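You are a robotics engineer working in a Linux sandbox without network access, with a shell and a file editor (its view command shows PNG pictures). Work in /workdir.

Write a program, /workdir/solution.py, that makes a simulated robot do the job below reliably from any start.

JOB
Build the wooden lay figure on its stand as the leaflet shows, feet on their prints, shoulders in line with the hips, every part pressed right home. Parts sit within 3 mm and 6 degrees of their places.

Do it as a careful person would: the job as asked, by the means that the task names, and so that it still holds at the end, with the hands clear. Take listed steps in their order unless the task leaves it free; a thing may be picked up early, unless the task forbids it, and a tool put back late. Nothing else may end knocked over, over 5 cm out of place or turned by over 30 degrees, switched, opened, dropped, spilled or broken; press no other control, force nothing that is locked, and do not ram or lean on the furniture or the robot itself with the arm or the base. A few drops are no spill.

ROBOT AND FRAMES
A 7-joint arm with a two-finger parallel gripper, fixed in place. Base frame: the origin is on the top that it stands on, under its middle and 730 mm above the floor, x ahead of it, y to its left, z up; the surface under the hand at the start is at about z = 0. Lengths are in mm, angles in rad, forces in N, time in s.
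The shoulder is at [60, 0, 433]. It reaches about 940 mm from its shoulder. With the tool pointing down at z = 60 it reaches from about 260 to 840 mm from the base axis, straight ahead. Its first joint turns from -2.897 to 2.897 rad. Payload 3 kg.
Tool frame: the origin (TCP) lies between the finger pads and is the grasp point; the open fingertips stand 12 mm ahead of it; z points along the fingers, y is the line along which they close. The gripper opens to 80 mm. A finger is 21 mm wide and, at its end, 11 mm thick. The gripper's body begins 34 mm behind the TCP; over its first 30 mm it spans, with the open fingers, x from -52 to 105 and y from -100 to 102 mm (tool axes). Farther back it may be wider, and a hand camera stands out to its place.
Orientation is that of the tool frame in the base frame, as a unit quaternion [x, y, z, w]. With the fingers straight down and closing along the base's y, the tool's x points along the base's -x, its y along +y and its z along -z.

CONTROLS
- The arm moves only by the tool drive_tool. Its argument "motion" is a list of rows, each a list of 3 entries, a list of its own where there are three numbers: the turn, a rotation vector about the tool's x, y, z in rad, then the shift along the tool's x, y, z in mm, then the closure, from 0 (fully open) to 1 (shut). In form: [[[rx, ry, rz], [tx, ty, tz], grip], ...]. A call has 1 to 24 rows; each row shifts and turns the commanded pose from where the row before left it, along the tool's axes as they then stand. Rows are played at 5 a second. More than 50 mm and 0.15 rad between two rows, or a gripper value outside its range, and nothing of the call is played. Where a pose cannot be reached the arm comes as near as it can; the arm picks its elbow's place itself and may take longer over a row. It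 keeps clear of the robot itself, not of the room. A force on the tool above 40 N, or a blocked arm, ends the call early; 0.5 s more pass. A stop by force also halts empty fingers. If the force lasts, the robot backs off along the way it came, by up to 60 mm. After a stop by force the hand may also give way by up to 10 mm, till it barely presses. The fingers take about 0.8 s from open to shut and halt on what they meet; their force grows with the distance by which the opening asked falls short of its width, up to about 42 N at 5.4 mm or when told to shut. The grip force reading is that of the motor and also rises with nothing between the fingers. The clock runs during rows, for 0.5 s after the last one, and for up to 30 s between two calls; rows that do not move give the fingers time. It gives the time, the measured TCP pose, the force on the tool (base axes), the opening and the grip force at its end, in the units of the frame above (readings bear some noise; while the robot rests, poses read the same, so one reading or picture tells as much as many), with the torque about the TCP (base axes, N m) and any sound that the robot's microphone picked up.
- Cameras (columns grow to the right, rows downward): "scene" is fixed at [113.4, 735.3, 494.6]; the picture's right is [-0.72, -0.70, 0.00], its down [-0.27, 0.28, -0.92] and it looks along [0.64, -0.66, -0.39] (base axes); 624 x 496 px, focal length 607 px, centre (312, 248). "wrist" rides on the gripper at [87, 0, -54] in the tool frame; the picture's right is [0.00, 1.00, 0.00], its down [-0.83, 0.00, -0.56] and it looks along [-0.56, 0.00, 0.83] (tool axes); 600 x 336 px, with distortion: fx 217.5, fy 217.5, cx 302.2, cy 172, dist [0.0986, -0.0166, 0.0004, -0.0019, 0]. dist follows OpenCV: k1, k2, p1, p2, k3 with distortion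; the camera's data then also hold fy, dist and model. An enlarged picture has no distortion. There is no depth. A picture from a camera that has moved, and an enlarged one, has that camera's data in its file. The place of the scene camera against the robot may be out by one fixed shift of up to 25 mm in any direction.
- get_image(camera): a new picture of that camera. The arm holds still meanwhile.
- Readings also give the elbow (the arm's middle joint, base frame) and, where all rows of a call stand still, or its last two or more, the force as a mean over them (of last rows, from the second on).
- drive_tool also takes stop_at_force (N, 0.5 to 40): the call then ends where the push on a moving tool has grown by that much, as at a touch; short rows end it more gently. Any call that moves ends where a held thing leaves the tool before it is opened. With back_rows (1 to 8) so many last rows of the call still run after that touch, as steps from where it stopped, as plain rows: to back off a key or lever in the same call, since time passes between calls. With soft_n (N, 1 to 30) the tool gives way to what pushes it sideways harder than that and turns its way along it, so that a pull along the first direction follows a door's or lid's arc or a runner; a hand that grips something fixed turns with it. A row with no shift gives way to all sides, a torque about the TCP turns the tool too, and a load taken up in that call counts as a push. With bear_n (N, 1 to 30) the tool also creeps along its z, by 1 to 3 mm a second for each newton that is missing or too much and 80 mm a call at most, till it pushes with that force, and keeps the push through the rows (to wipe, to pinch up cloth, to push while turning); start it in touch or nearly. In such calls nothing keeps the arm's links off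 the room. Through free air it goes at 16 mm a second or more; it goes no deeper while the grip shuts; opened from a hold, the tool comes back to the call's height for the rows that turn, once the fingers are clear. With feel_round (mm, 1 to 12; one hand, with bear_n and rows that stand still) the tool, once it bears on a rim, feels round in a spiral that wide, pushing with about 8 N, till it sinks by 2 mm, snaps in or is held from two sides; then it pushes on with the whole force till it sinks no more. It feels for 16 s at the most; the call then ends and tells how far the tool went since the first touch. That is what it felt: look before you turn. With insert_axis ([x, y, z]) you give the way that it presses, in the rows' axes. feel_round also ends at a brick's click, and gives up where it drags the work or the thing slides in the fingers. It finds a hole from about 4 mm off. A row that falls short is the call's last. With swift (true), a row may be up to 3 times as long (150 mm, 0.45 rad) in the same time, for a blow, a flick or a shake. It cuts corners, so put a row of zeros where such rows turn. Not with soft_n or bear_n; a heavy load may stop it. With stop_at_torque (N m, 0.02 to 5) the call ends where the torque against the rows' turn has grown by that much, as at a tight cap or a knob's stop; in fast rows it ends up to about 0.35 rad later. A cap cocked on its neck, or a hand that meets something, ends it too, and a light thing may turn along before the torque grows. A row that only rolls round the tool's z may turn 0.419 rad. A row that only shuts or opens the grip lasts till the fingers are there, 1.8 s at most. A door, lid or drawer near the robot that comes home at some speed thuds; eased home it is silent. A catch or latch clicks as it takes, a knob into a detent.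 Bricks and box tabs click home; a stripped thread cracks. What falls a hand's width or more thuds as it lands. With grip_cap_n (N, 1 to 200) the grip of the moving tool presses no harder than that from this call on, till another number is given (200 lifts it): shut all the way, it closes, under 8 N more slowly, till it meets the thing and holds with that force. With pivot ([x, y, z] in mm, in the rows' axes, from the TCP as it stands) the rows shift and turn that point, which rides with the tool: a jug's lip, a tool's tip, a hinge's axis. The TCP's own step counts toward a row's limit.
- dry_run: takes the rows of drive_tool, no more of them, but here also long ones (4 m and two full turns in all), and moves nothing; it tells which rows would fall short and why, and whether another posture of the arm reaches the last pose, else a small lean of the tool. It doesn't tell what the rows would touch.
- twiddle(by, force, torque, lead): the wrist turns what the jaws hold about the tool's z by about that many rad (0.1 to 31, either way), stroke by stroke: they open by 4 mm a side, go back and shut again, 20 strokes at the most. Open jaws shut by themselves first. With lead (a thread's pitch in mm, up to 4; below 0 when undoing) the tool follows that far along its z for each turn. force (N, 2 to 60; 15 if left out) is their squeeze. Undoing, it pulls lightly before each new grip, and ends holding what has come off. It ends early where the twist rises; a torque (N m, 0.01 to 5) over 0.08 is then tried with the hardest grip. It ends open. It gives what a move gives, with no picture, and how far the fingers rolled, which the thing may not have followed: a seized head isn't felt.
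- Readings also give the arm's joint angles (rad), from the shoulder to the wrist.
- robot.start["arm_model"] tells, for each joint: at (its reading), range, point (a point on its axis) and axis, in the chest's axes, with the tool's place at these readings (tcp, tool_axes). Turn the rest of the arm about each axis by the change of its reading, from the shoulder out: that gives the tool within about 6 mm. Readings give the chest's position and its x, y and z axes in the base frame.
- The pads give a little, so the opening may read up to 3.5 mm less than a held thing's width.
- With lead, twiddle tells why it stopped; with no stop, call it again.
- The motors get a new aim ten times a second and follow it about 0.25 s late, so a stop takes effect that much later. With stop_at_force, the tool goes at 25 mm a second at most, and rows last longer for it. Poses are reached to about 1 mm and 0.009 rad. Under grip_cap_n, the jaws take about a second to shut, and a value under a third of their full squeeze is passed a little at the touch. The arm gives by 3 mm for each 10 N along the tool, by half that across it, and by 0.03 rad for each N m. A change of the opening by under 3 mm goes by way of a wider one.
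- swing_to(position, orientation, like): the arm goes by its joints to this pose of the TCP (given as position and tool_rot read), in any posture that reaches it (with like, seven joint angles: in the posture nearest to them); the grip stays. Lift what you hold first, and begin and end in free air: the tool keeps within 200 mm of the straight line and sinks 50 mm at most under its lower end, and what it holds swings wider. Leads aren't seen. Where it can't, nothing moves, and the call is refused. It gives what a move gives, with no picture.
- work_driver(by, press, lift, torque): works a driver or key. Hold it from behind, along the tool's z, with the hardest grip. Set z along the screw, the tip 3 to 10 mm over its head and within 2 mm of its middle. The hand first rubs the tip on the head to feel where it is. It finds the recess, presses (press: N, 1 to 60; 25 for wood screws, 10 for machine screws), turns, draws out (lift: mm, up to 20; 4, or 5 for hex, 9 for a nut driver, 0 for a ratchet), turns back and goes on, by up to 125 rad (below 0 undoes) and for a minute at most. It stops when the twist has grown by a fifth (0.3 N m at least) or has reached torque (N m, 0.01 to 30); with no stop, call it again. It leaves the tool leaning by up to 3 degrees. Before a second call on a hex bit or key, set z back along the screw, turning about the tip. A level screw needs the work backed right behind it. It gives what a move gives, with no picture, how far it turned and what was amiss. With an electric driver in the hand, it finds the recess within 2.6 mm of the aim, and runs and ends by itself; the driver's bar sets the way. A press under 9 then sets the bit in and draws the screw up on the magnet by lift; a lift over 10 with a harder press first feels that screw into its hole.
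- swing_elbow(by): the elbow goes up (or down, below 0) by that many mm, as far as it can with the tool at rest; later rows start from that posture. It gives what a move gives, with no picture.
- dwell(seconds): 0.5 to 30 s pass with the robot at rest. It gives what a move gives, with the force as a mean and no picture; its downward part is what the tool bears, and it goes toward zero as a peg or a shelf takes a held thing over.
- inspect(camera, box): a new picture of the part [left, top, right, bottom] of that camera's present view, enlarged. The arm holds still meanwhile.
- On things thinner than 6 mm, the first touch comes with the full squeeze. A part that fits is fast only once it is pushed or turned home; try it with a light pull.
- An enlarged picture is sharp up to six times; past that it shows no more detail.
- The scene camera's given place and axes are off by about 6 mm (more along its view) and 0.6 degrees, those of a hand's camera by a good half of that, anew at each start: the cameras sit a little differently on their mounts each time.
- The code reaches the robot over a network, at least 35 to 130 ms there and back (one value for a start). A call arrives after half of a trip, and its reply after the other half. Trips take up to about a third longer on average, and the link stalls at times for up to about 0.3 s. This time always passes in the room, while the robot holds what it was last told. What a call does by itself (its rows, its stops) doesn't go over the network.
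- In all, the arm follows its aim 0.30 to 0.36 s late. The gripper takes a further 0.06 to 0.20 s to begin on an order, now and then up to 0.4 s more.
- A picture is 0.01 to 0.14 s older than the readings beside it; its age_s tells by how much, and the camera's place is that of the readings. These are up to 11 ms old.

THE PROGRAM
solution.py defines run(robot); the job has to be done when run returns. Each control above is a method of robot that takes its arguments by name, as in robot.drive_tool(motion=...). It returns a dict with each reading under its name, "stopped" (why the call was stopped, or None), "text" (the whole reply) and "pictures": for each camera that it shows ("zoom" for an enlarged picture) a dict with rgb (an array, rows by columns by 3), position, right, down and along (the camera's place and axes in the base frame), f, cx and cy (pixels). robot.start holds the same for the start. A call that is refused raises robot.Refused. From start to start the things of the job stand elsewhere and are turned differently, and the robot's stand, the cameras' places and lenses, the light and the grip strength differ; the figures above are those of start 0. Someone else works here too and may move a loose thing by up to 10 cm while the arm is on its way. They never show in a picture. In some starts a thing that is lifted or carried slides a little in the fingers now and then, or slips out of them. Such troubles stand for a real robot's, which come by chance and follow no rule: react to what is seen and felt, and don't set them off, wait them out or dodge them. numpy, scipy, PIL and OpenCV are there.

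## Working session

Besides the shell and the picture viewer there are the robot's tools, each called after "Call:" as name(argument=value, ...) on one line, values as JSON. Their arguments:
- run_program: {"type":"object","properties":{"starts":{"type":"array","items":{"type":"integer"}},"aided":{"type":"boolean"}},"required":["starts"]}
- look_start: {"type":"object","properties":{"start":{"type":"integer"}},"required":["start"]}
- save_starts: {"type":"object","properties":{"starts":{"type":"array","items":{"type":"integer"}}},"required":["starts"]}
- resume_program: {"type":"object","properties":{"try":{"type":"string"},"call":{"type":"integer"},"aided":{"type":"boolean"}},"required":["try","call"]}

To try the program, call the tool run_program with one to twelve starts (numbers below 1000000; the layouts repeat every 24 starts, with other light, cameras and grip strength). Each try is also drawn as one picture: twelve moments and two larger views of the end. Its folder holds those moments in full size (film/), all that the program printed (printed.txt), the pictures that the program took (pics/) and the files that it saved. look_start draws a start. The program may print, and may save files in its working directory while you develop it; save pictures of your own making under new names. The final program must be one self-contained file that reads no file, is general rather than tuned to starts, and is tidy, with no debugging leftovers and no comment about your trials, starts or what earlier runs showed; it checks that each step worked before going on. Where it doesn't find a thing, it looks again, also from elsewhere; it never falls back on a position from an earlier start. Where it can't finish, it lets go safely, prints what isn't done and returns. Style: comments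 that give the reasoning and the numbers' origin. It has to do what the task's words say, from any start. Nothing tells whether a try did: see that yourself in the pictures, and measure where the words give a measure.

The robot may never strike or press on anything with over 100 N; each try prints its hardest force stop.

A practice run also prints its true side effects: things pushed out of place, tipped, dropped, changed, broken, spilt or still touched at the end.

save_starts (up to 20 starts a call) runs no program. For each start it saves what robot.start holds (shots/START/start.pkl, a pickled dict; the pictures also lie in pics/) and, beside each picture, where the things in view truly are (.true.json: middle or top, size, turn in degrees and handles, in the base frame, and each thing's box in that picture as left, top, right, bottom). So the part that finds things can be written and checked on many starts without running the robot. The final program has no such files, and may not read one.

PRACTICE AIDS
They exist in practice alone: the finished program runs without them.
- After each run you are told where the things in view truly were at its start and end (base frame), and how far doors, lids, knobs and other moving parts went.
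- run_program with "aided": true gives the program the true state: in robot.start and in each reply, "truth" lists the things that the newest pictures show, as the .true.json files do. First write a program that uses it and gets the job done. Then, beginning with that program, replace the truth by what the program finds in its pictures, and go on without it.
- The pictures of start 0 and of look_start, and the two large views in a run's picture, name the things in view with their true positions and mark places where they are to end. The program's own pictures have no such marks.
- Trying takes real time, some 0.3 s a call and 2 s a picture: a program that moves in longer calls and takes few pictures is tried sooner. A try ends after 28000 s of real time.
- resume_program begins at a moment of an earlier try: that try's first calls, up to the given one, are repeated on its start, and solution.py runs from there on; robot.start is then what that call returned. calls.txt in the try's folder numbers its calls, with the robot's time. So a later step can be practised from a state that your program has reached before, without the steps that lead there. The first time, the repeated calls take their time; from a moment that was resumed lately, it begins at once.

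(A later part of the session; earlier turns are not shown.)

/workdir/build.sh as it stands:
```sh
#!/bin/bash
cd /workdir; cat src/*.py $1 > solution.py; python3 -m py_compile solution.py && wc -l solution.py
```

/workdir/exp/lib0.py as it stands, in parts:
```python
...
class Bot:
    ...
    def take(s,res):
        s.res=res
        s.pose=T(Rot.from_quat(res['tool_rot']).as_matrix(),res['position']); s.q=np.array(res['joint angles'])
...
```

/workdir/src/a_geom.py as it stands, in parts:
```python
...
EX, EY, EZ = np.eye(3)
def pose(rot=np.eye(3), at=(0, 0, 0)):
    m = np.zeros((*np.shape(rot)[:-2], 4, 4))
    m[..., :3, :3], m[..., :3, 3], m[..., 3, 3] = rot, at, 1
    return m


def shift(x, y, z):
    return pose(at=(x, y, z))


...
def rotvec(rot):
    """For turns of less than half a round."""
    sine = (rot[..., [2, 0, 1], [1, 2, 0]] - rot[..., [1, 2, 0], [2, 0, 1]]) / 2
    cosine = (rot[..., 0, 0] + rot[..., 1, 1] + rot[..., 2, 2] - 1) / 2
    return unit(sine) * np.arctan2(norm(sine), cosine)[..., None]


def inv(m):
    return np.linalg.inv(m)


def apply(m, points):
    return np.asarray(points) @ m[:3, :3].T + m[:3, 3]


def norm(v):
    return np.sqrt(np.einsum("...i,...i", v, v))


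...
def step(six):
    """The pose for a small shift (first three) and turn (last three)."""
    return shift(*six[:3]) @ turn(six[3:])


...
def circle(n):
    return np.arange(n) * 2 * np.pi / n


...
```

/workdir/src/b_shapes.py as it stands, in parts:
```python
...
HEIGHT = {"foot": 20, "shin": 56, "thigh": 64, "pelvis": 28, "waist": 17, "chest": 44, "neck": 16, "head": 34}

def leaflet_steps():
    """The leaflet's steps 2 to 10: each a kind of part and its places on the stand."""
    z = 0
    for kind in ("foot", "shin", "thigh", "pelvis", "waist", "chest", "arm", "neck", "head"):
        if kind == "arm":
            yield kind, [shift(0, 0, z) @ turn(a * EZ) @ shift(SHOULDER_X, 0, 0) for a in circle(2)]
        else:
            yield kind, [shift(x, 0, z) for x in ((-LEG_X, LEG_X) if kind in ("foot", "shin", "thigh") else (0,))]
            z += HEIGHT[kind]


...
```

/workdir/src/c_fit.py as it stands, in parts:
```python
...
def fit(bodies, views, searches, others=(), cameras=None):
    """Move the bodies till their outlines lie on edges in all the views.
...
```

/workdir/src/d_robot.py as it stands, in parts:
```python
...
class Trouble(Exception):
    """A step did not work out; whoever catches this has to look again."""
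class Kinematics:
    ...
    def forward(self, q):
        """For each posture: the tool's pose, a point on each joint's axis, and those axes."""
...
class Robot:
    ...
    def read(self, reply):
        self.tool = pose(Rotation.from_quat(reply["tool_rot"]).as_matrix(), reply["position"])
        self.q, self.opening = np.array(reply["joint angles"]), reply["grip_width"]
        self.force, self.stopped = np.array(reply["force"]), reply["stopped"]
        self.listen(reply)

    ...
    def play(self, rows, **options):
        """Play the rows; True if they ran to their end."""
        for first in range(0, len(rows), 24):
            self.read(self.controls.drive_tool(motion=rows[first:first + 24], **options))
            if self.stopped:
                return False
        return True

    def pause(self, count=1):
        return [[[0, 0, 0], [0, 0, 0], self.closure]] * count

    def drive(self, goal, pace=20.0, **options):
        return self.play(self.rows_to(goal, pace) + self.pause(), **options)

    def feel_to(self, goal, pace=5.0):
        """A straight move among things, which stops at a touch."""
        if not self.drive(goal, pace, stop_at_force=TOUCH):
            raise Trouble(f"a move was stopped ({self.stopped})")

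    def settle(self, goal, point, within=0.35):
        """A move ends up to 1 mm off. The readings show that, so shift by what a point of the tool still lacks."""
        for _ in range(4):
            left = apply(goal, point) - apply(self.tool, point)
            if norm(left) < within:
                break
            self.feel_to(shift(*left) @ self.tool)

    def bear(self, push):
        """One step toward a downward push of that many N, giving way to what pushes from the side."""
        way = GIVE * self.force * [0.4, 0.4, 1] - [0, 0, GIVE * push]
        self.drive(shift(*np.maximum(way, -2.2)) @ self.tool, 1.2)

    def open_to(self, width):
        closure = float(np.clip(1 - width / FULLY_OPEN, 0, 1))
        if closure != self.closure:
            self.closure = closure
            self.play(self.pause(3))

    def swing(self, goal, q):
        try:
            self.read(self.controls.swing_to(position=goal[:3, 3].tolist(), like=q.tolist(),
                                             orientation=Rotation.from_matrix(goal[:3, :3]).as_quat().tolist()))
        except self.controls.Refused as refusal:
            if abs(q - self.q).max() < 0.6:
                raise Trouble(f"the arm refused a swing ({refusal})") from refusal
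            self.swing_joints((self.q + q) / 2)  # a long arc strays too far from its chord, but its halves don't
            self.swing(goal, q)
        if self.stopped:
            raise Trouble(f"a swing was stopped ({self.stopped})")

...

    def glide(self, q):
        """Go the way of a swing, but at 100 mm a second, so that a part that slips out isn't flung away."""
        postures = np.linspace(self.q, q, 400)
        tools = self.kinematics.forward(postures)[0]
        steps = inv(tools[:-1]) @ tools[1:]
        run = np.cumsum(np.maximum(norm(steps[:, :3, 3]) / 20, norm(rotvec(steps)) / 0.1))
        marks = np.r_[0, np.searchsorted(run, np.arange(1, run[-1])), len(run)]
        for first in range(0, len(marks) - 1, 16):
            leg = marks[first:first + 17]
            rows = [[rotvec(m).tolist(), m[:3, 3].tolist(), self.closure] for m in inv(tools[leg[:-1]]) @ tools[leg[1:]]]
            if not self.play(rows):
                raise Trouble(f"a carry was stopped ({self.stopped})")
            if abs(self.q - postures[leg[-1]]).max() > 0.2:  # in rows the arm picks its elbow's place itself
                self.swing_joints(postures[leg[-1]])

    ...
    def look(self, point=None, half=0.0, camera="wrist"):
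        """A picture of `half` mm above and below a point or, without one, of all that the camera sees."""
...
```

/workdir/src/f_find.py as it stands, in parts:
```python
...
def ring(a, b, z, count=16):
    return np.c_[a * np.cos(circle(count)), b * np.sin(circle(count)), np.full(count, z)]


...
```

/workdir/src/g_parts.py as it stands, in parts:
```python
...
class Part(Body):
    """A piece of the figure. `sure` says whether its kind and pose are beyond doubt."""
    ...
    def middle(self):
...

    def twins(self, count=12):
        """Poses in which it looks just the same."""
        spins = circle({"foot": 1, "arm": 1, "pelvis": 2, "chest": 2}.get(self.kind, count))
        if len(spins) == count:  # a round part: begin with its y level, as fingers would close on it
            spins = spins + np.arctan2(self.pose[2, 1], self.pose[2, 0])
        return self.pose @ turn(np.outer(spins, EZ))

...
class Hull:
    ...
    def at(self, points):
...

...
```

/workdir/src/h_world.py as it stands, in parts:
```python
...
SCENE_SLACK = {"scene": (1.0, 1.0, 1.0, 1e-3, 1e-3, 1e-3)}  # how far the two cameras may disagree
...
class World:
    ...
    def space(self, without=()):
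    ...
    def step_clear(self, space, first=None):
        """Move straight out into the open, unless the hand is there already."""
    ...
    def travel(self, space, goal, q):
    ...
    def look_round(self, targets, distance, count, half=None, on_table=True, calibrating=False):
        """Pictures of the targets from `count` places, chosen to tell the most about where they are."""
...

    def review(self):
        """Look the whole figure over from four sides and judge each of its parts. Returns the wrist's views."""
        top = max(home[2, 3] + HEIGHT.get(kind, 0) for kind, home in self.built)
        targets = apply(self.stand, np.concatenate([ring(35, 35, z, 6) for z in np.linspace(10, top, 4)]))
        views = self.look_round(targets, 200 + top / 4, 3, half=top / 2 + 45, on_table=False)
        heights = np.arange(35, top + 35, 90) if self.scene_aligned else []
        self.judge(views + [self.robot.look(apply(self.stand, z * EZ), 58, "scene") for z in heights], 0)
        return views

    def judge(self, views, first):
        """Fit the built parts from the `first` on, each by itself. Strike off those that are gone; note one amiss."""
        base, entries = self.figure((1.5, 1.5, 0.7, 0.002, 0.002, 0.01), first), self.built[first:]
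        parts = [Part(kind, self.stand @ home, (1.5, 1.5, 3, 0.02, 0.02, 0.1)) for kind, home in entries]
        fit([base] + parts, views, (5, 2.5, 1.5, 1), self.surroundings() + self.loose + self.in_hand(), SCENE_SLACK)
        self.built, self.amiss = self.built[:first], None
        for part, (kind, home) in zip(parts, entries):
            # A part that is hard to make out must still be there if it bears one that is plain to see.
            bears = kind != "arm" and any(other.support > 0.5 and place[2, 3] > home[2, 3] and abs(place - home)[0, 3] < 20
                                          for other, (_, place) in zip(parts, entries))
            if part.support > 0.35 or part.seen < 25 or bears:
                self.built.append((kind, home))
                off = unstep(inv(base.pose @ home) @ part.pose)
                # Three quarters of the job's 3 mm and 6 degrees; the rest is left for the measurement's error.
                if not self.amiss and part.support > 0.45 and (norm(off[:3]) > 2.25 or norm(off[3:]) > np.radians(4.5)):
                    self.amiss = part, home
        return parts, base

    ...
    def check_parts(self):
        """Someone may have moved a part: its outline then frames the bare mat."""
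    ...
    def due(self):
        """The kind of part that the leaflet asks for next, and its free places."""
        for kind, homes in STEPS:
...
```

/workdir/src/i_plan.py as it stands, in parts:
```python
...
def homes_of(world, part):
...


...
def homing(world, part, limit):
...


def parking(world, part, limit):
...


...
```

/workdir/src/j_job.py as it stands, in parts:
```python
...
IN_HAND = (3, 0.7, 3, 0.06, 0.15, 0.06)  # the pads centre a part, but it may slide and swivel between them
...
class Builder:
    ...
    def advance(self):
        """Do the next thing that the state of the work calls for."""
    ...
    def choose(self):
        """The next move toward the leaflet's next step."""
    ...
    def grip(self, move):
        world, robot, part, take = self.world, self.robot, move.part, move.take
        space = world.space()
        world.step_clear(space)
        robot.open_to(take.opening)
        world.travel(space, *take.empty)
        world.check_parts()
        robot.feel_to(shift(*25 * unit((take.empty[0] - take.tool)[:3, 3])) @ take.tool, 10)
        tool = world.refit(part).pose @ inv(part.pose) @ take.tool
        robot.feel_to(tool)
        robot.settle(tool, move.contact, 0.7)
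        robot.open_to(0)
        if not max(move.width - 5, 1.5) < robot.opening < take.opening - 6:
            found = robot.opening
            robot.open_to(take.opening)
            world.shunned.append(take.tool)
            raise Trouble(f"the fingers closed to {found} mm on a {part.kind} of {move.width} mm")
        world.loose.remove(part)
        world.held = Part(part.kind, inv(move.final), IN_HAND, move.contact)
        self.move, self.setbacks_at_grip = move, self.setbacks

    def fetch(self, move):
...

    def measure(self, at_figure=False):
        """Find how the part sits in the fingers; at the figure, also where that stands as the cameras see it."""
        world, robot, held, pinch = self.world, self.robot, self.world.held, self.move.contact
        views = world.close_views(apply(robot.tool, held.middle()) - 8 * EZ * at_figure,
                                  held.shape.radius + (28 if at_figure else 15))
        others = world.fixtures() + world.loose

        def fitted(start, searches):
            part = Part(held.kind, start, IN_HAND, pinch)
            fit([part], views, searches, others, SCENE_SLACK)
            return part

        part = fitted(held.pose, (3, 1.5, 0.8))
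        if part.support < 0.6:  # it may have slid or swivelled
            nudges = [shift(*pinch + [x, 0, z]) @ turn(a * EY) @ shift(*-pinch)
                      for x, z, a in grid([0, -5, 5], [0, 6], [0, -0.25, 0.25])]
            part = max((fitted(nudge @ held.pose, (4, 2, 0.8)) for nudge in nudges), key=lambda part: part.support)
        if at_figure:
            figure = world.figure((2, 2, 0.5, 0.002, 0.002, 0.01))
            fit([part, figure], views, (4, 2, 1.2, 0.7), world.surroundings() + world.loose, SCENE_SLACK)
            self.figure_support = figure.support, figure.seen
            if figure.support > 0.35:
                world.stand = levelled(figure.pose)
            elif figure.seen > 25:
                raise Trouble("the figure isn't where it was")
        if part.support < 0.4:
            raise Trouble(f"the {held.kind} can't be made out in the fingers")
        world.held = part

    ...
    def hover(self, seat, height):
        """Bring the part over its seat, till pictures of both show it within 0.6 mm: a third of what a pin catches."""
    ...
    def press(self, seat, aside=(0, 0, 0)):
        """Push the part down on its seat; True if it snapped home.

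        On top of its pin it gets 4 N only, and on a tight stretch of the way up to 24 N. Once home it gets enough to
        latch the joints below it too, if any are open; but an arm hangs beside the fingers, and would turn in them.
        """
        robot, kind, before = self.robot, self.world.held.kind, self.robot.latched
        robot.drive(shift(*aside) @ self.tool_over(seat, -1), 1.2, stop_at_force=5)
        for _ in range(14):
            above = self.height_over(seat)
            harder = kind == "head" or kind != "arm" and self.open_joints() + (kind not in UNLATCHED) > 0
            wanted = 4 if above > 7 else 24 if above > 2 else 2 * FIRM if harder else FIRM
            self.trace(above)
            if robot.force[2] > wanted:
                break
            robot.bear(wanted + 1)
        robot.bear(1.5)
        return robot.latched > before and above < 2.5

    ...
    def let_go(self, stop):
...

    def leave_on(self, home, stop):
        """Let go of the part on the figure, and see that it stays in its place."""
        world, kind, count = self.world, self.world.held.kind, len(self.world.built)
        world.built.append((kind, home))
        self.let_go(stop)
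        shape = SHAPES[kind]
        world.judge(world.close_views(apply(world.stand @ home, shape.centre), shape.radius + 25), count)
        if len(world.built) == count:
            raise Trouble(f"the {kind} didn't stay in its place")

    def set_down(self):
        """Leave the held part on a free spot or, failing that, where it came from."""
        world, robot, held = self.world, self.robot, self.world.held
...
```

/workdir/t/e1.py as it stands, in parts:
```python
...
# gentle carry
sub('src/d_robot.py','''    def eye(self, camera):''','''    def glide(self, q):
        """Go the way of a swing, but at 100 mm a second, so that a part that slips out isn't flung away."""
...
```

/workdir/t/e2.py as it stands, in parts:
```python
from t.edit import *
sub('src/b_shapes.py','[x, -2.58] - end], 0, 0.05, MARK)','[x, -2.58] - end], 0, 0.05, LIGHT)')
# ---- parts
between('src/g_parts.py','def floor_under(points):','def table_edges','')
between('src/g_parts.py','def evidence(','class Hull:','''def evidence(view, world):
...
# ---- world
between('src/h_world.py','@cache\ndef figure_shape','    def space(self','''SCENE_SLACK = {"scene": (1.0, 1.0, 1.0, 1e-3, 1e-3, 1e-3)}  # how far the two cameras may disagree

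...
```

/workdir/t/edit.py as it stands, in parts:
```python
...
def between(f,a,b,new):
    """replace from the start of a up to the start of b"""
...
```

```bash
cd /workdir; for d in runs/028*; do echo $d $(ls $d/pics | grep -c png) $(stat -c %y $d/printed.txt | cut -c12-19) $(ls -t $d/pics/* | tail -1 | xargs stat -c %y | cut -c12-19) $(ls -t $d/pics/* | head -1 | xargs stat -c %y | cut -c12-19); done; du -sh runs; df -h /workdir | tail -1; cat > t/q.py <<'E'
from t.ev import *
import cProfile,pstats
w,_=at('028_start0',86,'fetch'); p=[p for p in w.loose if p.kind=='foot'][0]
pr=cProfile.Profile(); pr.enable(); m=homing(w,p,7); n=parking(w,p,2.8); pr.disable(); print(m.cost,n.cost)
pstats.Stats(pr).sort_stats('cumtime').print_stats(16)
E
./py t/q.py | cut -c1-130 | grep -v '^$'
```

```text
runs/028_start0 184 13:06:01 00:00:00 00:00:00
runs/028_start19 179 13:02:28 00:00:00 00:00:00
runs/028_start3 319 13:26:17 00:00:00 00:00:00
runs/028_start9 208 13:10:34 00:00:00 00:00:00
1.6G	runs
/dev/vda        252G  3.0G   79G   4% /
4.2813412011769145 0.0322389407890467
         8549304 function calls in 34.691 seconds
   Ordered by: cumulative time
   List reduced from 229 to 16 due to restriction <16>
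   ncalls  tottime  percall  cumtime  percall filename:lineno(function)
        2    0.250    0.125   34.538   17.269 i_:110(__init__)
        1    0.017    0.017   33.501   33.501 i_:196(homing)
     1535    3.463    0.002   21.493    0.014 d_:50(solve)
     1215    0.234    0.000   20.973    0.017 i_:59(reach)
      976    0.037    0.000   12.268    0.013 i_:138(consider)
      649    0.055    0.000   11.750    0.018 i_:79(stop)
    25955    7.154    0.000    9.886    0.000 d_:29(forward)
      574    0.219    0.000    8.824    0.015 e_:100(way_out)
     9556    2.758    0.000    7.186    0.001 e_:64(hand_gap)
     5940    0.030    0.000    5.117    0.001 e_:92(gap)
    10532    0.734    0.000    3.101    0.000 e_:21(gaps_to_hand)
    21064    2.048    0.000    2.303    0.000 e_:13(box_gaps)
    26017    1.096    0.000    2.026    0.000 a_:35(rotvec)
```

```bash
cd /workdir; cat > t/e3.py <<'E'
from t.edit import *
# refused swings
between('src/d_robot.py','    def swing(self, goal, q):','    def glide','''    def swing(self, goal, q, origin=None):
        origin = self.q if origin is None else origin
        try:
            self.read(self.controls.swing_to(position=goal[:3, 3].tolist(), like=q.tolist(),
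                                             orientation=Rotation.from_matrix(goal[:3, :3]).as_quat().tolist()))
        except self.controls.Refused as refusal:
            if abs(q - origin).max() > 0.3:  # a long arc strays too far from its chord, but its halves don't
                self.swing_joints((origin + q) / 2, origin)
                self.swing(goal, q, (origin + q) / 2)
            elif self.drive(goal) and norm((goal - self.tool)[:3, 3]) > 5:  # a short one is as good as straight
                raise Trouble(f"the arm refused a swing ({refusal})") from refusal
        if self.stopped:
            raise Trouble(f"a swing was stopped ({self.stopped})")

    def swing_joints(self, q, origin=None):
        self.swing(self.kinematics.forward(q[None])[0][0], q, origin)

''')
# judging
sub('src/h_world.py','''        parts = [Part(kind, self.stand @ home, (1.5, 1.5, 3, 0.02, 0.02, 0.1)) for kind, home in entries]
''','''        parts = [Part(kind, self.stand @ home, (1.5, 1.5, 3, 0.02, 0.02, 0.1 if kind in LOOKALIKES else 1e-4))
                 for kind, home in entries]
''')
sub('src/g_parts.py','''circle({"foot": 1, "arm": 1, "pelvis": 2, "chest": 2}.get(self.kind, count))''','circle(LOOKALIKES.get(self.kind, count))')
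sub('src/b_shapes.py','''

def leaflet_steps''','''LOOKALIKES = {"foot": 1, "arm": 1, "pelvis": 2, "chest": 2}  # how often in a turn these look the same; the rest are round


def leaflet_steps''')
between('src/h_world.py','    def review(self):','    def judge','''    def review(self):
        """Look the whole figure over and judge each of its parts. Returns the wrist camera's views."""
        top = max(home[2, 3] + HEIGHT.get(kind, 0) for kind, home in self.built)
        targets = apply(self.stand, np.concatenate([ring(35, 35, z, 6) for z in np.linspace(10, top, 4)]))
        views = self.look_round(targets, 200 + top / 4, 3, half=top / 2 + 45, on_table=False)
        heights = np.arange(35, top + 35, 90) if self.scene_aligned else []
        sides = [self.robot.look(apply(self.stand, z * EZ), 58, "scene") for z in heights]
        self.judge(views + sides, 0)
        if self.amiss:  # make sure from nearer, before handling the figure again
            part, home = self.amiss
            near = self.look_round(part.middle() + ring(30, 30, 0, 6), 190, 3, part.shape.radius + 25, on_table=False)
            self.judge(views + sides + near, 0)
            if self.amiss and self.amiss[1] is not home:
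                self.amiss = None
        return views

''')
sub('src/j_job.py','''            raise Trouble(f"the {kind} didn't stay in its place")
''','''            raise Trouble(f"the {kind} didn't stay in its place")
        if world.amiss:
            world.review()
''')
between('src/j_job.py','''        def fitted(start, searches):''','''        if at_figure:
            figure''','''        def fitted(start, searches):
            part = Part(held.kind, start, IN_HAND, pinch)
            fit([part], views, searches, others, SCENE_SLACK)
            return part

        part = fitted(held.pose, (3, 1.5, 0.8))
        if part.support < max(0.6, held.support - 0.1):  # it may have slid, rolled or swivelled: search, then refine
            for scatter in np.repeat([1.7, 0.6], [70, 15]):
                nudge = shift(*pinch) @ step(scatter * world.chance.normal(0, IN_HAND) * [1, 0, 1, 1, 1, 0.5])
                other = fitted(nudge @ shift(*-pinch) @ (held if scatter > 1 else part).pose, (4, 2, 0.8))
                part = other if other.support > part.support + 0.02 else part
''')
sub('src/j_job.py','if part.support < 0.4:\n            raise Trouble(f"the {held','if part.support < 0.45:\n            raise Trouble(f"the {held')
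sub('src/j_job.py','''        world.travel(space, *take.empty)
        world.check_parts()''','''        world.shunned.append(take.tool)  # till it has worked
        world.travel(space, *take.empty)
        world.check_parts()''')
sub('src/j_job.py','''            robot.open_to(take.opening)
            world.shunned.append(take.tool)
''','''            robot.open_to(take.opening)
''')
sub('src/j_job.py','''        world.loose.remove(part)
        world.held = Part''','''        world.shunned.pop()
        world.loose.remove(part)
        world.held = Part''')
sub('src/j_job.py','robot.bear(1.5)','robot.bear(4)')
E
./py t/e3.py; cat > exp/t4.py <<'E'


np.set_printoptions(suppress=True, precision=2, linewidth=170)
def run(controls):
    b=Builder(controls); R=b.robot; w=b.world
    class Spy:
        def __getattr__(s,n):
            f=getattr(controls,n)
            if n in('start','Refused'): return f
            def g(**k):
                r=f(**k); G['h']+=[l[7:] for l in r['text'].splitlines() if l.startswith('heard')]
                if 'moment' in r and n!='inspect': G['m']=np.array(r['moment'])
                return r
            return g
    G={'h':[]}; R.controls=Spy()
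    def L(tag): print(' ',tag,'F',R.force,'M',G['m'],G['h'] or ''); h=G['h']; G['h']=[]; return ' '.join(h)
    b.advance(); b.advance()
    def push(tag,levels=(3,6,6,10,14)):
        for n in levels:
            R.bear(n)
            if 'snap' in L('%s push %d'%(tag,n)): return True
    def relax():
        R.play(R.pause(6),soft_n=1); L('relax')
    for kind in ('foot','foot','shin'):
        m=b.choose(); b.fetch(m); w.step_clear(w.space()); b.measure()
        stop=homes_of(w,w.held).stop(inv(w.held.pose),m.width); seat=inv(w.stand)@stop.place
        w.travel(w.space(),*stop.laden); b.measure(); b.hover(seat,stop.lift)
        print(kind,'tilt',np.degrees(np.arccos(-R.tool[2,2])).round(),'w',m.width); b.press(seat); L('pressed')
        home=min(w.due()[1], key=lambda home: norm((home - seat)[:3, 3]))
        if len(w.built)!=1:
            for name,ax in (('tiltx',R.tool[:3,0]),('tilty',R.tool[:3,1])):
                R.bear(2); mouth=apply(R.tool,w.held.pose[:3,3]); T0=R.tool.copy(); piv=w.held.pose[:3,3].tolist(); n=0
                for i in range(8):
                    R.play([[(np.radians(.7)*ax@R.tool[:3,:3]).tolist(),[0,0,0],1]]+R.pause(),pivot=piv); n+=1
                    if 'pop' in L('%s %.1f'%(name,np.degrees(norm(rotvec(inv(T0)@R.tool))))): break
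                if not push('tilted',(5,10)):
                    R.play([[rotvec(inv(R.tool)@T0).tolist(),[0,0,0],1]]+R.pause(),pivot=piv); L('back')
                    if not push('upright'): relax(); push('relaxed')
            R.bear(3)
            for i in range(8):
                R.drive(shift(0,.7,0)@R.tool)
                if 'pop' in L('side'): break
            if not push('side'): relax(); push('relaxed')
            R.bear(2)
        for i in range(8):
            R.drive(shift(0,0,.7)@R.tool)
            if 'pop' in L('pull'): break
        if len(w.built)==0: push('again')
        w.built.append((kind,home)); b.let_go(stop); L('let go')
        if len(w.built)>1:
            R.open_to(0); top=apply(w.stand@home,[0,0,HEIGHT[kind]+10]); T=pose(stop.tool[:3,:3]); T=swing(T[:3,2],-EZ)@T
            goal=shift(*top+[0,0,12.3])@T@shift(0,-4,0)
            R.feel_to(shift(0,0,25)@goal,8); R.settle(shift(0,0,25)@goal,np.zeros(3)); R.drive(shift(0,0,-2)@goal,1.5,stop_at_force=2); L('touch')
            push('top',(2,4,6,10,14)); R.drive(shift(0,0,60)@R.tool,8); L('off')
    print('latched',R.latched)
E
./build.sh exp/t4.py
```

```text
2159 solution.py
```

Call:
run_program(starts=[21,13,22], aided=true)

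```text
start 21: the program crashed; ended at 126 s after 57 calls; force stops 0; side effects: none; picture: runs/029_start21/film.png
truly, at the start (base frame, mm): wooden pelvis middle [531.0, -432.0, 27.0], turned 140.0 degrees; wooden arm middle [260.0, -238.0, 73.0], turned 135.0 degrees; wooden arm middle [313.0, -292.0, 73.0], turned -45.0 degrees; wooden foot middle [520.0, -246.0, 23.0], turned 59.0 degrees; wooden shin middle [603.0, -362.0, 41.0], turned -154.0 degrees; wooden thigh middle [605.0, -305.0, 45.0], turned 146.0 degrees; wooden foot middle [584.0, -603.0, 23.0], turned 171.0 degrees; wooden shin middle [355.0, -414.0, 41.0], turned 66.0 degrees; wooden thigh middle [317.0, -362.0, 45.0], turned -65.0 degrees; waist ball middle [407.0, -266.0, 22.0], turned -49.0 degrees; wooden chest middle [658.0, -441.0, 35.0], turned 104.0 degrees; neck piece middle [328.0, -254.0, 21.0], turned -79.0 degrees; egg-shaped head middle [591.0, -249.0, 25.0], turned -126.0 degrees; figure stand middle [481.0, -339.0, 23.0], turned 135.0 degrees; lay figure work mat middle [488.0, -332.0, 59.0], turned 135.0 degrees; lay figure leaflet middle [214.0, -509.0, 133.0], turned 141.0 degrees
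truly, at the end (base frame, mm): wooden pelvis middle [531.0, -432.0, 27.0], turned 140.0 degrees; wooden arm middle [260.0, -238.0, 73.0], turned 135.0 degrees; wooden arm middle [313.0, -292.0, 73.0], turned -45.0 degrees; wooden foot middle [520.0, -246.0, 23.0], turned 59.0 degrees; wooden shin middle [603.0, -362.0, 41.0], turned -154.0 degrees; wooden thigh middle [605.0, -305.0, 45.0], turned 146.0 degrees; wooden foot middle [584.0, -601.0, 23.0], turned -178.0 degrees; wooden shin middle [355.0, -414.0, 41.0], turned 66.0 degrees; wooden thigh middle [317.0, -362.0, 45.0], turned -65.0 degrees; waist ball middle [407.0, -266.0, 22.0], turned -49.0 degrees; wooden chest middle [658.0, -441.0, 35.0], turned 104.0 degrees; neck piece middle [328.0, -254.0, 21.0], turned -79.0 degrees; egg-shaped head middle [591.0, -249.0, 25.0], turned -126.0 degrees; figure stand middle [481.0, -339.0, 23.0], turned 135.0 degrees; lay figure work mat middle [488.0, -332.0, 59.0], turned 135.0 degrees; lay figure leaflet middle [214.0, -509.0, 133.0], turned 141.0 degrees
Traceback (most recent call last):
  File "solution.py", line 2129, in run
    m=b.choose(); b.fetch(m); w.step_clear(w.space()); b.measure()
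                  ~~~~~~~^^^
  File "solution.py", line 1917, in fetch
    self.robot.feel_to(move.take.laden[0], 10)
    ~~~~~~~~~~~~~~~~~~^^^^^^^^^^^^^^^^^^^^^^^^
  File "solution.py", line 687, in feel_to
    raise Trouble(f"a move was stopped ({self.stopped})")
<run_path>.Trouble: a move was stopped (stopped in row 7: the held thing left the tool; the commanded pose is now the measured one)

start 13: the program crashed; ended at 271 s after 157 calls; force stops 0; side effects: none; picture: runs/029_start13/film.png
truly, at the start (base frame, mm): wooden pelvis middle [428.0, 247.0, 27.0], turned 19.0 degrees; wooden arm middle [252.0, 15.0, 73.0], turned -180.0 degrees; wooden arm middle [328.0, 15.0, 73.0], turned 0.0 degrees; wooden foot middle [739.0, 86.0, 23.0], turned -87.0 degrees; wooden shin middle [759.0, 265.0, 41.0], turned 49.0 degrees; wooden thigh middle [607.0, 95.0, 45.0], turned 104.0 degrees; wooden foot middle [577.0, -25.0, 23.0], turned -21.0 degrees; wooden shin middle [364.0, 215.0, 41.0], turned 159.0 degrees; wooden thigh middle [500.0, -13.0, 45.0], turned 50.0 degrees; waist ball middle [426.0, -20.0, 22.0], turned -40.0 degrees; wooden chest middle [242.0, 269.0, 35.0], turned -153.0 degrees; neck piece middle [265.0, -27.0, 21.0], turned -4.0 degrees; egg-shaped head middle [804.0, 244.0, 17.0], turned 67.0 degrees; figure stand middle [480.0, 100.0, 23.0], turned 180.0 degrees; lay figure work mat middle [480.0, 110.0, 59.0], turned -180.0 degrees; lay figure leaflet middle [428.0, -184.0, 133.0], turned -178.0 degrees
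truly, at the end (base frame, mm): wooden pelvis middle [428.0, 247.0, 27.0], turned 19.0 degrees; wooden arm middle [252.0, 15.0, 73.0], turned -180.0 degrees; wooden arm middle [328.0, 15.0, 73.0], turned 0.0 degrees; wooden foot middle [663.0, 89.0, 16.0], turned 44.0 degrees; wooden shin middle [759.0, 265.0, 41.0], turned 49.0 degrees; wooden thigh middle [607.0, 95.0, 45.0], turned 104.0 degrees; wooden foot middle [492.0, 112.0, 43.0], turned -180.0 degrees; wooden shin middle [364.0, 215.0, 41.0], turned 159.0 degrees; wooden thigh middle [500.0, -13.0, 45.0], turned 50.0 degrees; waist ball middle [426.0, -20.0, 22.0], turned -40.0 degrees; wooden chest middle [242.0, 269.0, 35.0], turned -153.0 degrees; neck piece middle [265.0, -27.0, 21.0], turned -4.0 degrees; egg-shaped head middle [804.0, 244.0, 17.0], turned 67.0 degrees; figure stand middle [478.0, 102.0, 23.0], turned -180.0 degrees; lay figure work mat middle [480.0, 110.0, 59.0], turned -180.0 degrees; lay figure leaflet middle [428.0, -184.0, 133.0], turned -178.0 degrees
 push 6 F [-2.   2.3  6.5] M [ 0.04 -0.04 -0.06] 
  upright push 10 F [-1.9  0.   9. ] M [ 0.05 -0.02 -0.02] 
  upright push 14 F [-3.2 -0.6 14.5] M [-0.01  0.09 -0.02] 
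  relax F [-3.3 -1.9 14.3] M [ 0.01  0.08 -0.02] 
  relaxed push 3 F [2.2 3.5 2.7] M [ 0.04 -0.05 -0.05] 
  relaxed push 6 F [-0.1  0.7  5.1] M [ 0.06 -0.02  0.  ] 
  relaxed push 6 F [2.4 0.3 5.7] M [0.09 0.05 0.01] 
  relaxed push 10 F [-1.9 -0.7 11.7] M [ 0.05  0.09 -0.05] 
  relaxed push 14 F [-0.9 -0.5 10.2] M [0.04 0.06 0.02] 
  side F [1.3 0.8 5.3] M [ 0.03 -0.02 -0.02] 
  side F [ 0.5 -2.6  5.8] M [ 0.05 -0.01 -0.04] 
  side F [ 0.9 -3.8  6.7] M [ 0.02 -0.01  0.03] 
  side F [-0.1 -5.7  7.2] M [-0.01  0.    0.03] 
  side F [-0.4 -7.   5.6] M [0.   0.   0.02] 
  side F [-0.1 -7.4  7.5] M [0.01 0.02 0.04] 
  side F [ 0.9 -9.1  6.6] M [-0.01  0.01  0.08] 
  side F [ 2.3 -8.9  8.5] M [-0.05 -0.01  0.07] 
  side push 3 F [ 1.8 -4.6  2.5] M [-0.01 -0.02  0.02] 
  side push 6 F [ 0.2 -2.5  6. ] M [ 0.05  0.04 -0.02] 
  side push 6 F [ 0.4 -1.9  5.9] M [ 0.05 -0.01  0.  ] 
  side push 10 F [-0.8 -2.7  8.6] M [0.01 0.02 0.01] 
  side push 14 F [-1.6 -3.5 11.4] M [0.07 0.06 0.02] 
  relax F [-2.3 -1.6 10.5] M [0.05 0.05 0.04] 
  relaxed push 3 F [1.9 1.3 5.4] M [ 0.03 -0.01  0.  ] 
  relaxed push 6 F [ 1.6 -0.1  4.7] M [ 0.09 -0.03 -0.01] 
  relaxed push 6 F [-2.6 -0.4  9.5] M [0.04 0.04 0.05] 
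  relaxed push 10 F [-1.3  0.   7.2] M [ 0.04  0.03 -0.01] 
  relaxed push 14 F [-3.3 -1.  14.9] M [ 0.06  0.08 -0.02] 
  pull F [ 4.3 -1.2 -0.1] M [ 0.03 -0.07 -0.02] 
  pull F [ 2.8 -0.4  0.7] M [-0.04 -0.02  0.01] ['pop']
  again push 3 F [ 0.8 -1.5  2.9] M [-0.03  0.    0.  ] 
  again push 6 F [ 0.7 -3.6  4.5] M [0.05 0.02 0.06] ['snap']
  let go F [ 0.1 -0.5 -0.1] M [-0.02 -0.01  0.01] 
Traceback (most recent call last):
  File "solution.py", line 2131, in run
    w.travel(w.space(),*stop.laden); b.measure(); b.hover(seat,stop.lift)
    ~~~~~~~~^^^^^^^^^^^^^^^^^^^^^^^
  File "solution.py", line 1310, in travel
    robot.glide(stop)
    ~~~~~~~~~~~^^^^^^
  File "solution.py", line 736, in glide
    raise Trouble(f"a carry was stopped ({self.stopped})")
<run_path>.Trouble: a carry was stopped (stopped in row 10: the held thing left the tool; the commanded pose is now the measured one)

start 22: the program ran to its end; ended at 527 s after 330 calls; force stops 0; side effects: none; picture: runs/029_start22/film.png
truly, at the start (base frame, mm): wooden pelvis middle [776.0, 185.0, 27.0], turned -93.0 degrees; wooden arm middle [352.0, 15.0, 73.0], turned -180.0 degrees; wooden arm middle [428.0, 15.0, 73.0], turned 0.0 degrees; wooden foot middle [605.0, 233.0, 23.0], turned 110.0 degrees; wooden shin middle [672.0, 44.0, 41.0], turned 51.0 degrees; wooden thigh middle [737.0, 112.0, 45.0], turned 58.0 degrees; wooden foot middle [515.0, 299.0, 15.0], turned -4.0 degrees; wooden shin middle [879.0, 59.0, 41.0], turned 139.0 degrees; wooden thigh middle [629.0, -21.0, 45.0], turned 70.0 degrees; waist ball middle [461.0, 194.0, 22.0], turned 120.0 degrees; wooden chest middle [678.0, 257.0, 35.0], turned -114.0 degrees; neck piece middle [394.0, 81.0, 21.0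], turned -5.0 degrees; egg-shaped head middle [812.0, 77.0, 25.0], turned -176.0 degrees; figure stand middle [580.0, 100.0, 23.0], turned 180.0 degrees; lay figure work mat middle [580.0, 110.0, 59.0], turned -180.0 degrees
truly, at the end (base frame, mm): wooden pelvis middle [776.0, 185.0, 27.0], turned -93.0 degrees; wooden arm middle [352.0, 15.0, 73.0], turned -180.0 degrees; wooden arm middle [428.0, 15.0, 73.0], turned 0.0 degrees; wooden foot middle [589.0, 113.0, 43.0], turned -179.0 degrees; wooden shin middle [672.0, 44.0, 41.0], turned 51.0 degrees; wooden thigh middle [737.0, 112.0, 45.0], turned 58.0 degrees; wooden foot middle [560.0, 112.0, 43.0], turned 177.0 degrees; wooden shin middle [560.0, 103.0, 81.0], turned -38.0 degrees; wooden thigh middle [629.0, -21.0, 45.0], turned 70.0 degrees; waist ball middle [461.0, 194.0, 22.0], turned 120.0 degrees; wooden chest middle [678.0, 257.0, 35.0], turned -114.0 degrees; neck piece middle [394.0, 81.0, 21.0], turned -5.0 degrees; egg-shaped head middle [812.0, 77.0, 25.0], turned -176.0 degrees; figure stand middle [574.0, 103.0, 23.0], turned -179.0 degrees; lay figure work mat middle [580.0, 110.0, 59.0], turned -180.0 degrees; lay figure leaflet middle [659.0, -181.0, 133.0], turned 179.0 degrees
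.1 -0.9  5.7] M [-0.04  0.02  0.02] 
  upright push 3 F [0.  0.  5.9] M [-0.07  0.02  0.03] 
  upright push 6 F [1.1 0.4 5.6] M [-0.02 -0.03 -0.01] 
  upright push 6 F [-1.  -0.4  5.1] M [-0.03  0.01  0.03] 
  upright push 10 F [ 0.  -1.   9.6] M [-0.03 -0.02 -0.02] 
  upright push 14 F [-2.1 -0.2 13. ] M [-0.02  0.07 -0.02] 
  relax F [-1.2  0.  13. ] M [-0.03  0.04  0.03] 
  relaxed push 3 F [ 1.5 -1.2  5.2] M [-0.06 -0.06  0.01] 
  relaxed push 6 F [-0.5 -1.7  5.8] M [-0.07  0.05  0.  ] 
  relaxed push 6 F [ 0.2 -0.7  5.9] M [-0.01 -0.02  0.01] 
  relaxed push 10 F [-0.3  2.2 10.3] M [ 0.05 -0.01 -0.01] 
  relaxed push 14 F [-1.2  0.5 13.2] M [0.05 0.05 0.03] 
  side F [0.8 0.4 3. ] M [-0.01 -0.03 -0.01] 
  side F [ 0.2 -0.8  3.9] M [-0.09  0.04  0.  ] 
  side F [ 1.5 -0.9  3.3] M [-0.11 -0.03  0.04] 
  side F [ 0.  -2.9  3.8] M [-0.14  0.    0.02] 
  side F [ 0.8 -4.   3.9] M [-0.29 -0.07  0.02] 
  side F [-0.1 -3.9  3.1] M [-0.22 -0.02  0.01] 
  side F [ 0.2 -5.   4.4] M [-0.25 -0.02  0.02] 
  side F [-0.7 -5.5  4.1] M [-0.26  0.04  0.01] 
  side push 3 F [ 0.4 -5.1  4.3] M [-0.14 -0.02  0.02] 
  side push 6 F [ 0.  -2.1  3.5] M [-0.07 -0.04  0.01] 
  side push 6 F [-0.4 -1.4  8.4] M [ 0.05  0.03 -0.02] 
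  side push 10 F [-0.8 -0.8  8.4] M [-0.01  0.02  0.  ] 
  side push 14 F [-1.7 -2.1 10.7] M [-0.06  0.08 -0.04] 
  relax F [-0.6 -2.1 10.3] M [-0.06  0.04  0.02] 
  relaxed push 3 F [ 0.2 -2.4  4.4] M [-0.08 -0.09  0.03] 
  relaxed push 6 F [ 1.1 -1.3  5. ] M [0.01 0.   0.03] 
  relaxed push 6 F [ 0.  -0.3  7.2] M [-0.01  0.    0.  ] 
  relaxed push 10 F [ 0.  -0.1  8.3] M [ 0.02  0.02 -0.01] 
  relaxed push 14 F [-2.  -0.9 15.6] M [-0.01  0.05  0.01] 
  pull F [-0.2  0.6  1.7] M [-0.03 -0.03 -0.02] 
  pull F [-0.4 -0.5  0.5] M [0.03 0.04 0.  ] 
  pull F [ 0.2  0.3 -0.7] M [-0.01  0.03  0.03] 
  pull F [ 0.2  0.4 -0.1] M [ 0.02  0.02 -0.05] 
  pull F [-1.4 -0.2 -0.6] M [-0.06  0.07  0.01] 
  pull F [-0.7 -0.2 -0.3] M [-0.03  0.04 -0.01] 
  pull F [-1.  -0.7  0.3] M [-0.02  0.01  0.01] 
  pull F [-1.2 -0.6  0.3] M [-0.03  0.04 -0.03] 
  let go F [-0.9  0.4 -0.3] M [0.03 0.03 0.  ] 
  touch F [1.  0.1 0.9] M [-0.01  0.   -0.02] 
  top push 2 F [ 0.4  1.  -0.5] M [ 0.01 -0.01 -0.01] 
  top push 4 F [ 0.6 -0.3  4.1] M [-0.03  0.01  0.01] 
  top push 6 F [-0.3 -1.2  4.2] M [-0.02  0.01  0.01] 
  top push 10 F [ 0.3 -1.2  9.1] M [ 0.03  0.02 -0.01] 
  top push 14 F [-0.7 -1.3 12.8] M [0.06 0.04 0.  ] 
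  off F [ 0.5 -0.8 -0.3] M [0.   0.01 0.01] 
latched 2
```

```bash
cd /workdir && ls && wc -l src/*.py && cat build.sh && cat exp/t2.py && cat show.sh
```

```text
__pycache__
build.sh
dev.py
exp
ml.py
mont.py
mount10.npy
mount9.npy
pics
py
runs
shots
show.sh
solution.py
src
src_bak1
start0
t
t_arm.py
t_bias.py
t_cal.py
t_cal2.py
t_prof.py
t_rect.py
t_shape.py
v
   219 src/a_geom.py
   149 src/b_shapes.py
   185 src/c_fit.py
   210 src/d_robot.py
   172 src/e_space.py
    81 src/f_find.py
   213 src/g_parts.py
   342 src/h_world.py
   208 src/i_plan.py
   325 src/j_job.py
  2104 total
#!/bin/bash
cd /workdir; cat src/*.py $1 > solution.py; python3 -m py_compile solution.py && wc -l solution.py


# ---- dev tail
import pickle, time, traceback, builtins
np.set_printoptions(suppress=True, precision=2, linewidth=170)
def fmt(m): return str(np.round(m[:3,3],2))+str(np.round(Rotation.from_matrix(m[:3,:3]).as_euler('ZYX',degrees=True),1))
def dumpv(vs): return [dict(name=v.name,pic=dict(jpg=cv2.imencode('.jpg',v.rgb,[1,95])[1],f=v.f,cx=v.middle[0]+.5,cy=v.middle[1]+.5),eye=v.eye,tool=v.tool,opening=v.opening) for v in vs]
_run=run
MOST_SETBACKS=6
def run(controls):
    G={'calls':0,'truth':{},'clock':0}; D={'ev':[],'start':{k:v for k,v in controls.start.items()}}
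    def state(w): return dict(bench=w.bench,stand=w.stand,leaflet=w.leaflet,table=w.table,built=list(w.built),loose=[(p.kind,p.pose,p.sure) for p in w.loose or []],strays=w.strays,held=w.held and (w.held.kind,w.held.pose),tool=w.robot.tool,q=w.robot.q,opening=w.robot.opening,mount=w.robot.mount,scene_eye=w.robot.scene_eye,shunned=list(w.shunned))
    def P(*a): print('#%d t%.0f'%(G['calls'],G['clock']),*a)
    class Spy:
        def __getattr__(s,n):
            f=getattr(controls,n)
            if n in('start','Refused'): return f
            def g(**k):
                G['calls']+=1
                try: r=f(**k)
                except controls.Refused as e: P('  REFUSED',n,str(e)[:200]); raise
                G['clock']=r.get('clock',G['clock'])
                if n=='inspect' and r.get('truth'): G['truth']=r['truth']; D['ev'].append(('truth',G['calls'],r['truth']))
                extra=[l for l in r['text'].splitlines() if l.startswith('heard') or 'short' in l]
                if n=='inspect':
                    if extra: P('    . inspect',extra)
                else:
                    if r['stopped'] or extra or norm(np.array(r['force']))>3 and not G.get('pressing'): P('    .',n,(r['stopped'] or '')[:50],'F',r['force'],'w',r['grip_width'],extra)
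                return r
            return g
    def wrap(cls,name,after=None,before=None):
        f=getattr(cls,name)
        def g(self,*a,**k):
            if before: before(self,*a,**k)
            t=time.process_time(); r=f(self,*a,**k)
            if after: after(self,r,time.process_time()-t,*a,**k)
            return r
        setattr(cls,name,g)
    def tl(m): return np.degrees(np.arccos(np.clip(-m[2,2],-1,1)))
    views=[]
    wrap(Robot,'look',lambda s,r,t,*a,**k:views.append(r))
    def dump(tag,w): D['ev'].append((tag,G['calls'],state(w),dumpv(views))); views.clear()
    wrap(World,'calibrate_wrist',lambda w,r,t:(P('bench',fmt(w.bench)),dump('cal',w)))
    wrap(World,'find_leaflet',lambda w,r,t:(P('leaflet',w.leaflet is not None),dump('leaflet',w)))
    wrap(World,'survey',lambda w,r,t:(P('survey %.0fs'%t,len(w.loose),'of',len(w.wanted()),'strays',len(w.strays),' '.join('%s%s%s%s'%(p.kind,'' if p.sure else '?','' if p.pose[2,2]>.95 else '_',np.round(p.middle()[:2]).astype(int)) for p in w.loose)),dump('survey',w)))
    wrap(World,'align_scene',lambda w,r,t:(P('scene',w.scene_aligned,np.round(w.robot.scene_eye[:3,3]-controls.start['pictures']['scene']['position'],1)),dump('scene',w)))
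    wrap(World,'refit',lambda w,r,t,p:(P('  refit %.2f'%r.support,np.round(r.middle()-p.middle(),1)),dump('refit',w)))
    def bf(b,m):
        P('FETCH',m.part.kind,np.round(m.part.middle()),'cost %.1f w%.0f c%d,%d t%d>%d skew %.0f to'%(m.cost,m.width,m.contact[0],m.contact[2],tl(m.take.tool),tl(m.leave.tool),np.degrees(norm(rotvec(inv(m.first)@m.final)))),np.round(m.leave.place[:3,3])); dump('fetch',b.world)
    wrap(Builder,'fetch',lambda b,r,t,m:P('  lifted w',b.robot.opening),bf)
    def am(b,r,t,at_figure=False):
        h=b.world.held; d=h.pose@b.move.final
        P('  measure %.2f'%h.support,'slide',np.round(apply(d,b.move.contact)-b.move.contact,1),np.round(np.degrees(rotvec(d)),1),'w',b.robot.opening,('fig %.2f/%d stand %s y%.1f'%(*b.figure_support,np.round((inv(b.world.bench)@b.world.stand)[:3,3],1),np.degrees(heading(inv(b.world.bench)@b.world.stand)))) if at_figure else ''); dump('measure',b.world)
    wrap(Builder,'measure',am)
    def tru(b):
        w=b.world; o=[]
        for t in (G['truth']['things'] if isinstance(G['truth'],dict) and 'things' in G['truth'] else G['truth']):
            c=apply(inv(w.stand),t['centre'])
            if norm(c[:2])<50 and c[2]>0 and w.built[-1][0] in t['name']: o.append('%s%s y%.1f t%.1f'%(t['name'].split()[-1],np.round(c,1),(t['yaw']-np.degrees(heading(w.stand)))%360-180,t.get('tilt',0)))
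        P('  TRUE',' | '.join(o))
    wrap(Builder,'mount',None,lambda b,s:P('  mount cost %.1f tilt %.0f'%(s.cost,tl(s.tool))))
    wrap(Builder,'leave_on',lambda b,r,t,h,s:(P('  HOME',b.world.built[-1][0],len(b.world.built),'open',b.open_joints()),G['truth'] and tru(b)))
    def aj(w,r,t,V,first):
        parts,base=r; o=[]
        for p in parts:
            h=min((h for k,hs in STEPS for h in hs if k==p.kind),key=lambda h:norm((base.pose@h-p.pose)[:3,3])); d=unstep(inv(base.pose@h)@p.pose)
            o.append('%s %.2f/%d %s %.1f'%(p.kind,p.support,p.seen,np.round(d[:3],1),np.degrees(norm(d[3:]))))
        P('  judge base %.2f'%base.support,' | '.join(o),'AMISS '+w.amiss[0].kind if w.amiss else ''); dump('judge',w)
    wrap(World,'judge',aj)
    wrap(Builder,'reseat',None,lambda b,p,h:P('RESEAT',p.kind))
    Builder.trace=lambda b,a:G.setdefault('tr',[]).append('%.1f:%.0f,%.0f,%.0f'%(a,*b.robot.force))
    wrap(Builder,'press',lambda b,r,t,*a:P('  press',r,' '.join(G.pop('tr'))))
    def bg(r,q): G['gq']=q
    wrap(Robot,'glide',lambda r,_,t,q:abs(r.q-q).max()>.1 and P('   glide dq',np.round(r.q-q,2)))
    wrap(Builder,'press',lambda *a:G.update(pressing=0),lambda *a:G.update(pressing=1))
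    wrap(Builder,'set_down',None,lambda b:P('  PARK'))
    wrap(Builder,'choose',lambda b,r,t:t>15 and P('choose cpu %.0f'%t))
    wrap(Builder,'clear_ahead',lambda b,r,t:t>1 and P('ahead cpu %.0f'%t,r and r.part.kind))
    adv=Builder.advance
    def advance(b):
        G['b']=b
        try: adv(b)
        except Trouble: dump('trouble',b.world); P('TROUBLE'); raise
    Builder.advance=advance
    try: _run(Spy())
    except Exception: print(traceback.format_exc())
    finally:
        dump('end',G['b'].world); P('END built',len(G['b'].world.built),'setbacks',G['b'].setbacks,'open',G['b'].open_joints(),'cpu %.0f'%time.process_time()); pickle.dump(D,open('log.pkl','wb')); print("\n"*2500)
#!/bin/bash
# show.sh RUN [regex]
for d in /workdir/runs/$1*; do echo "== $(basename $d)"; grep -v '^$' $d/printed.txt | grep -E "${2:-Setb|END|AMISS|RESEAT|PARK|Error|Not done|pop|thud|REFUSED}" | cut -c1-${3:-170}; done
```

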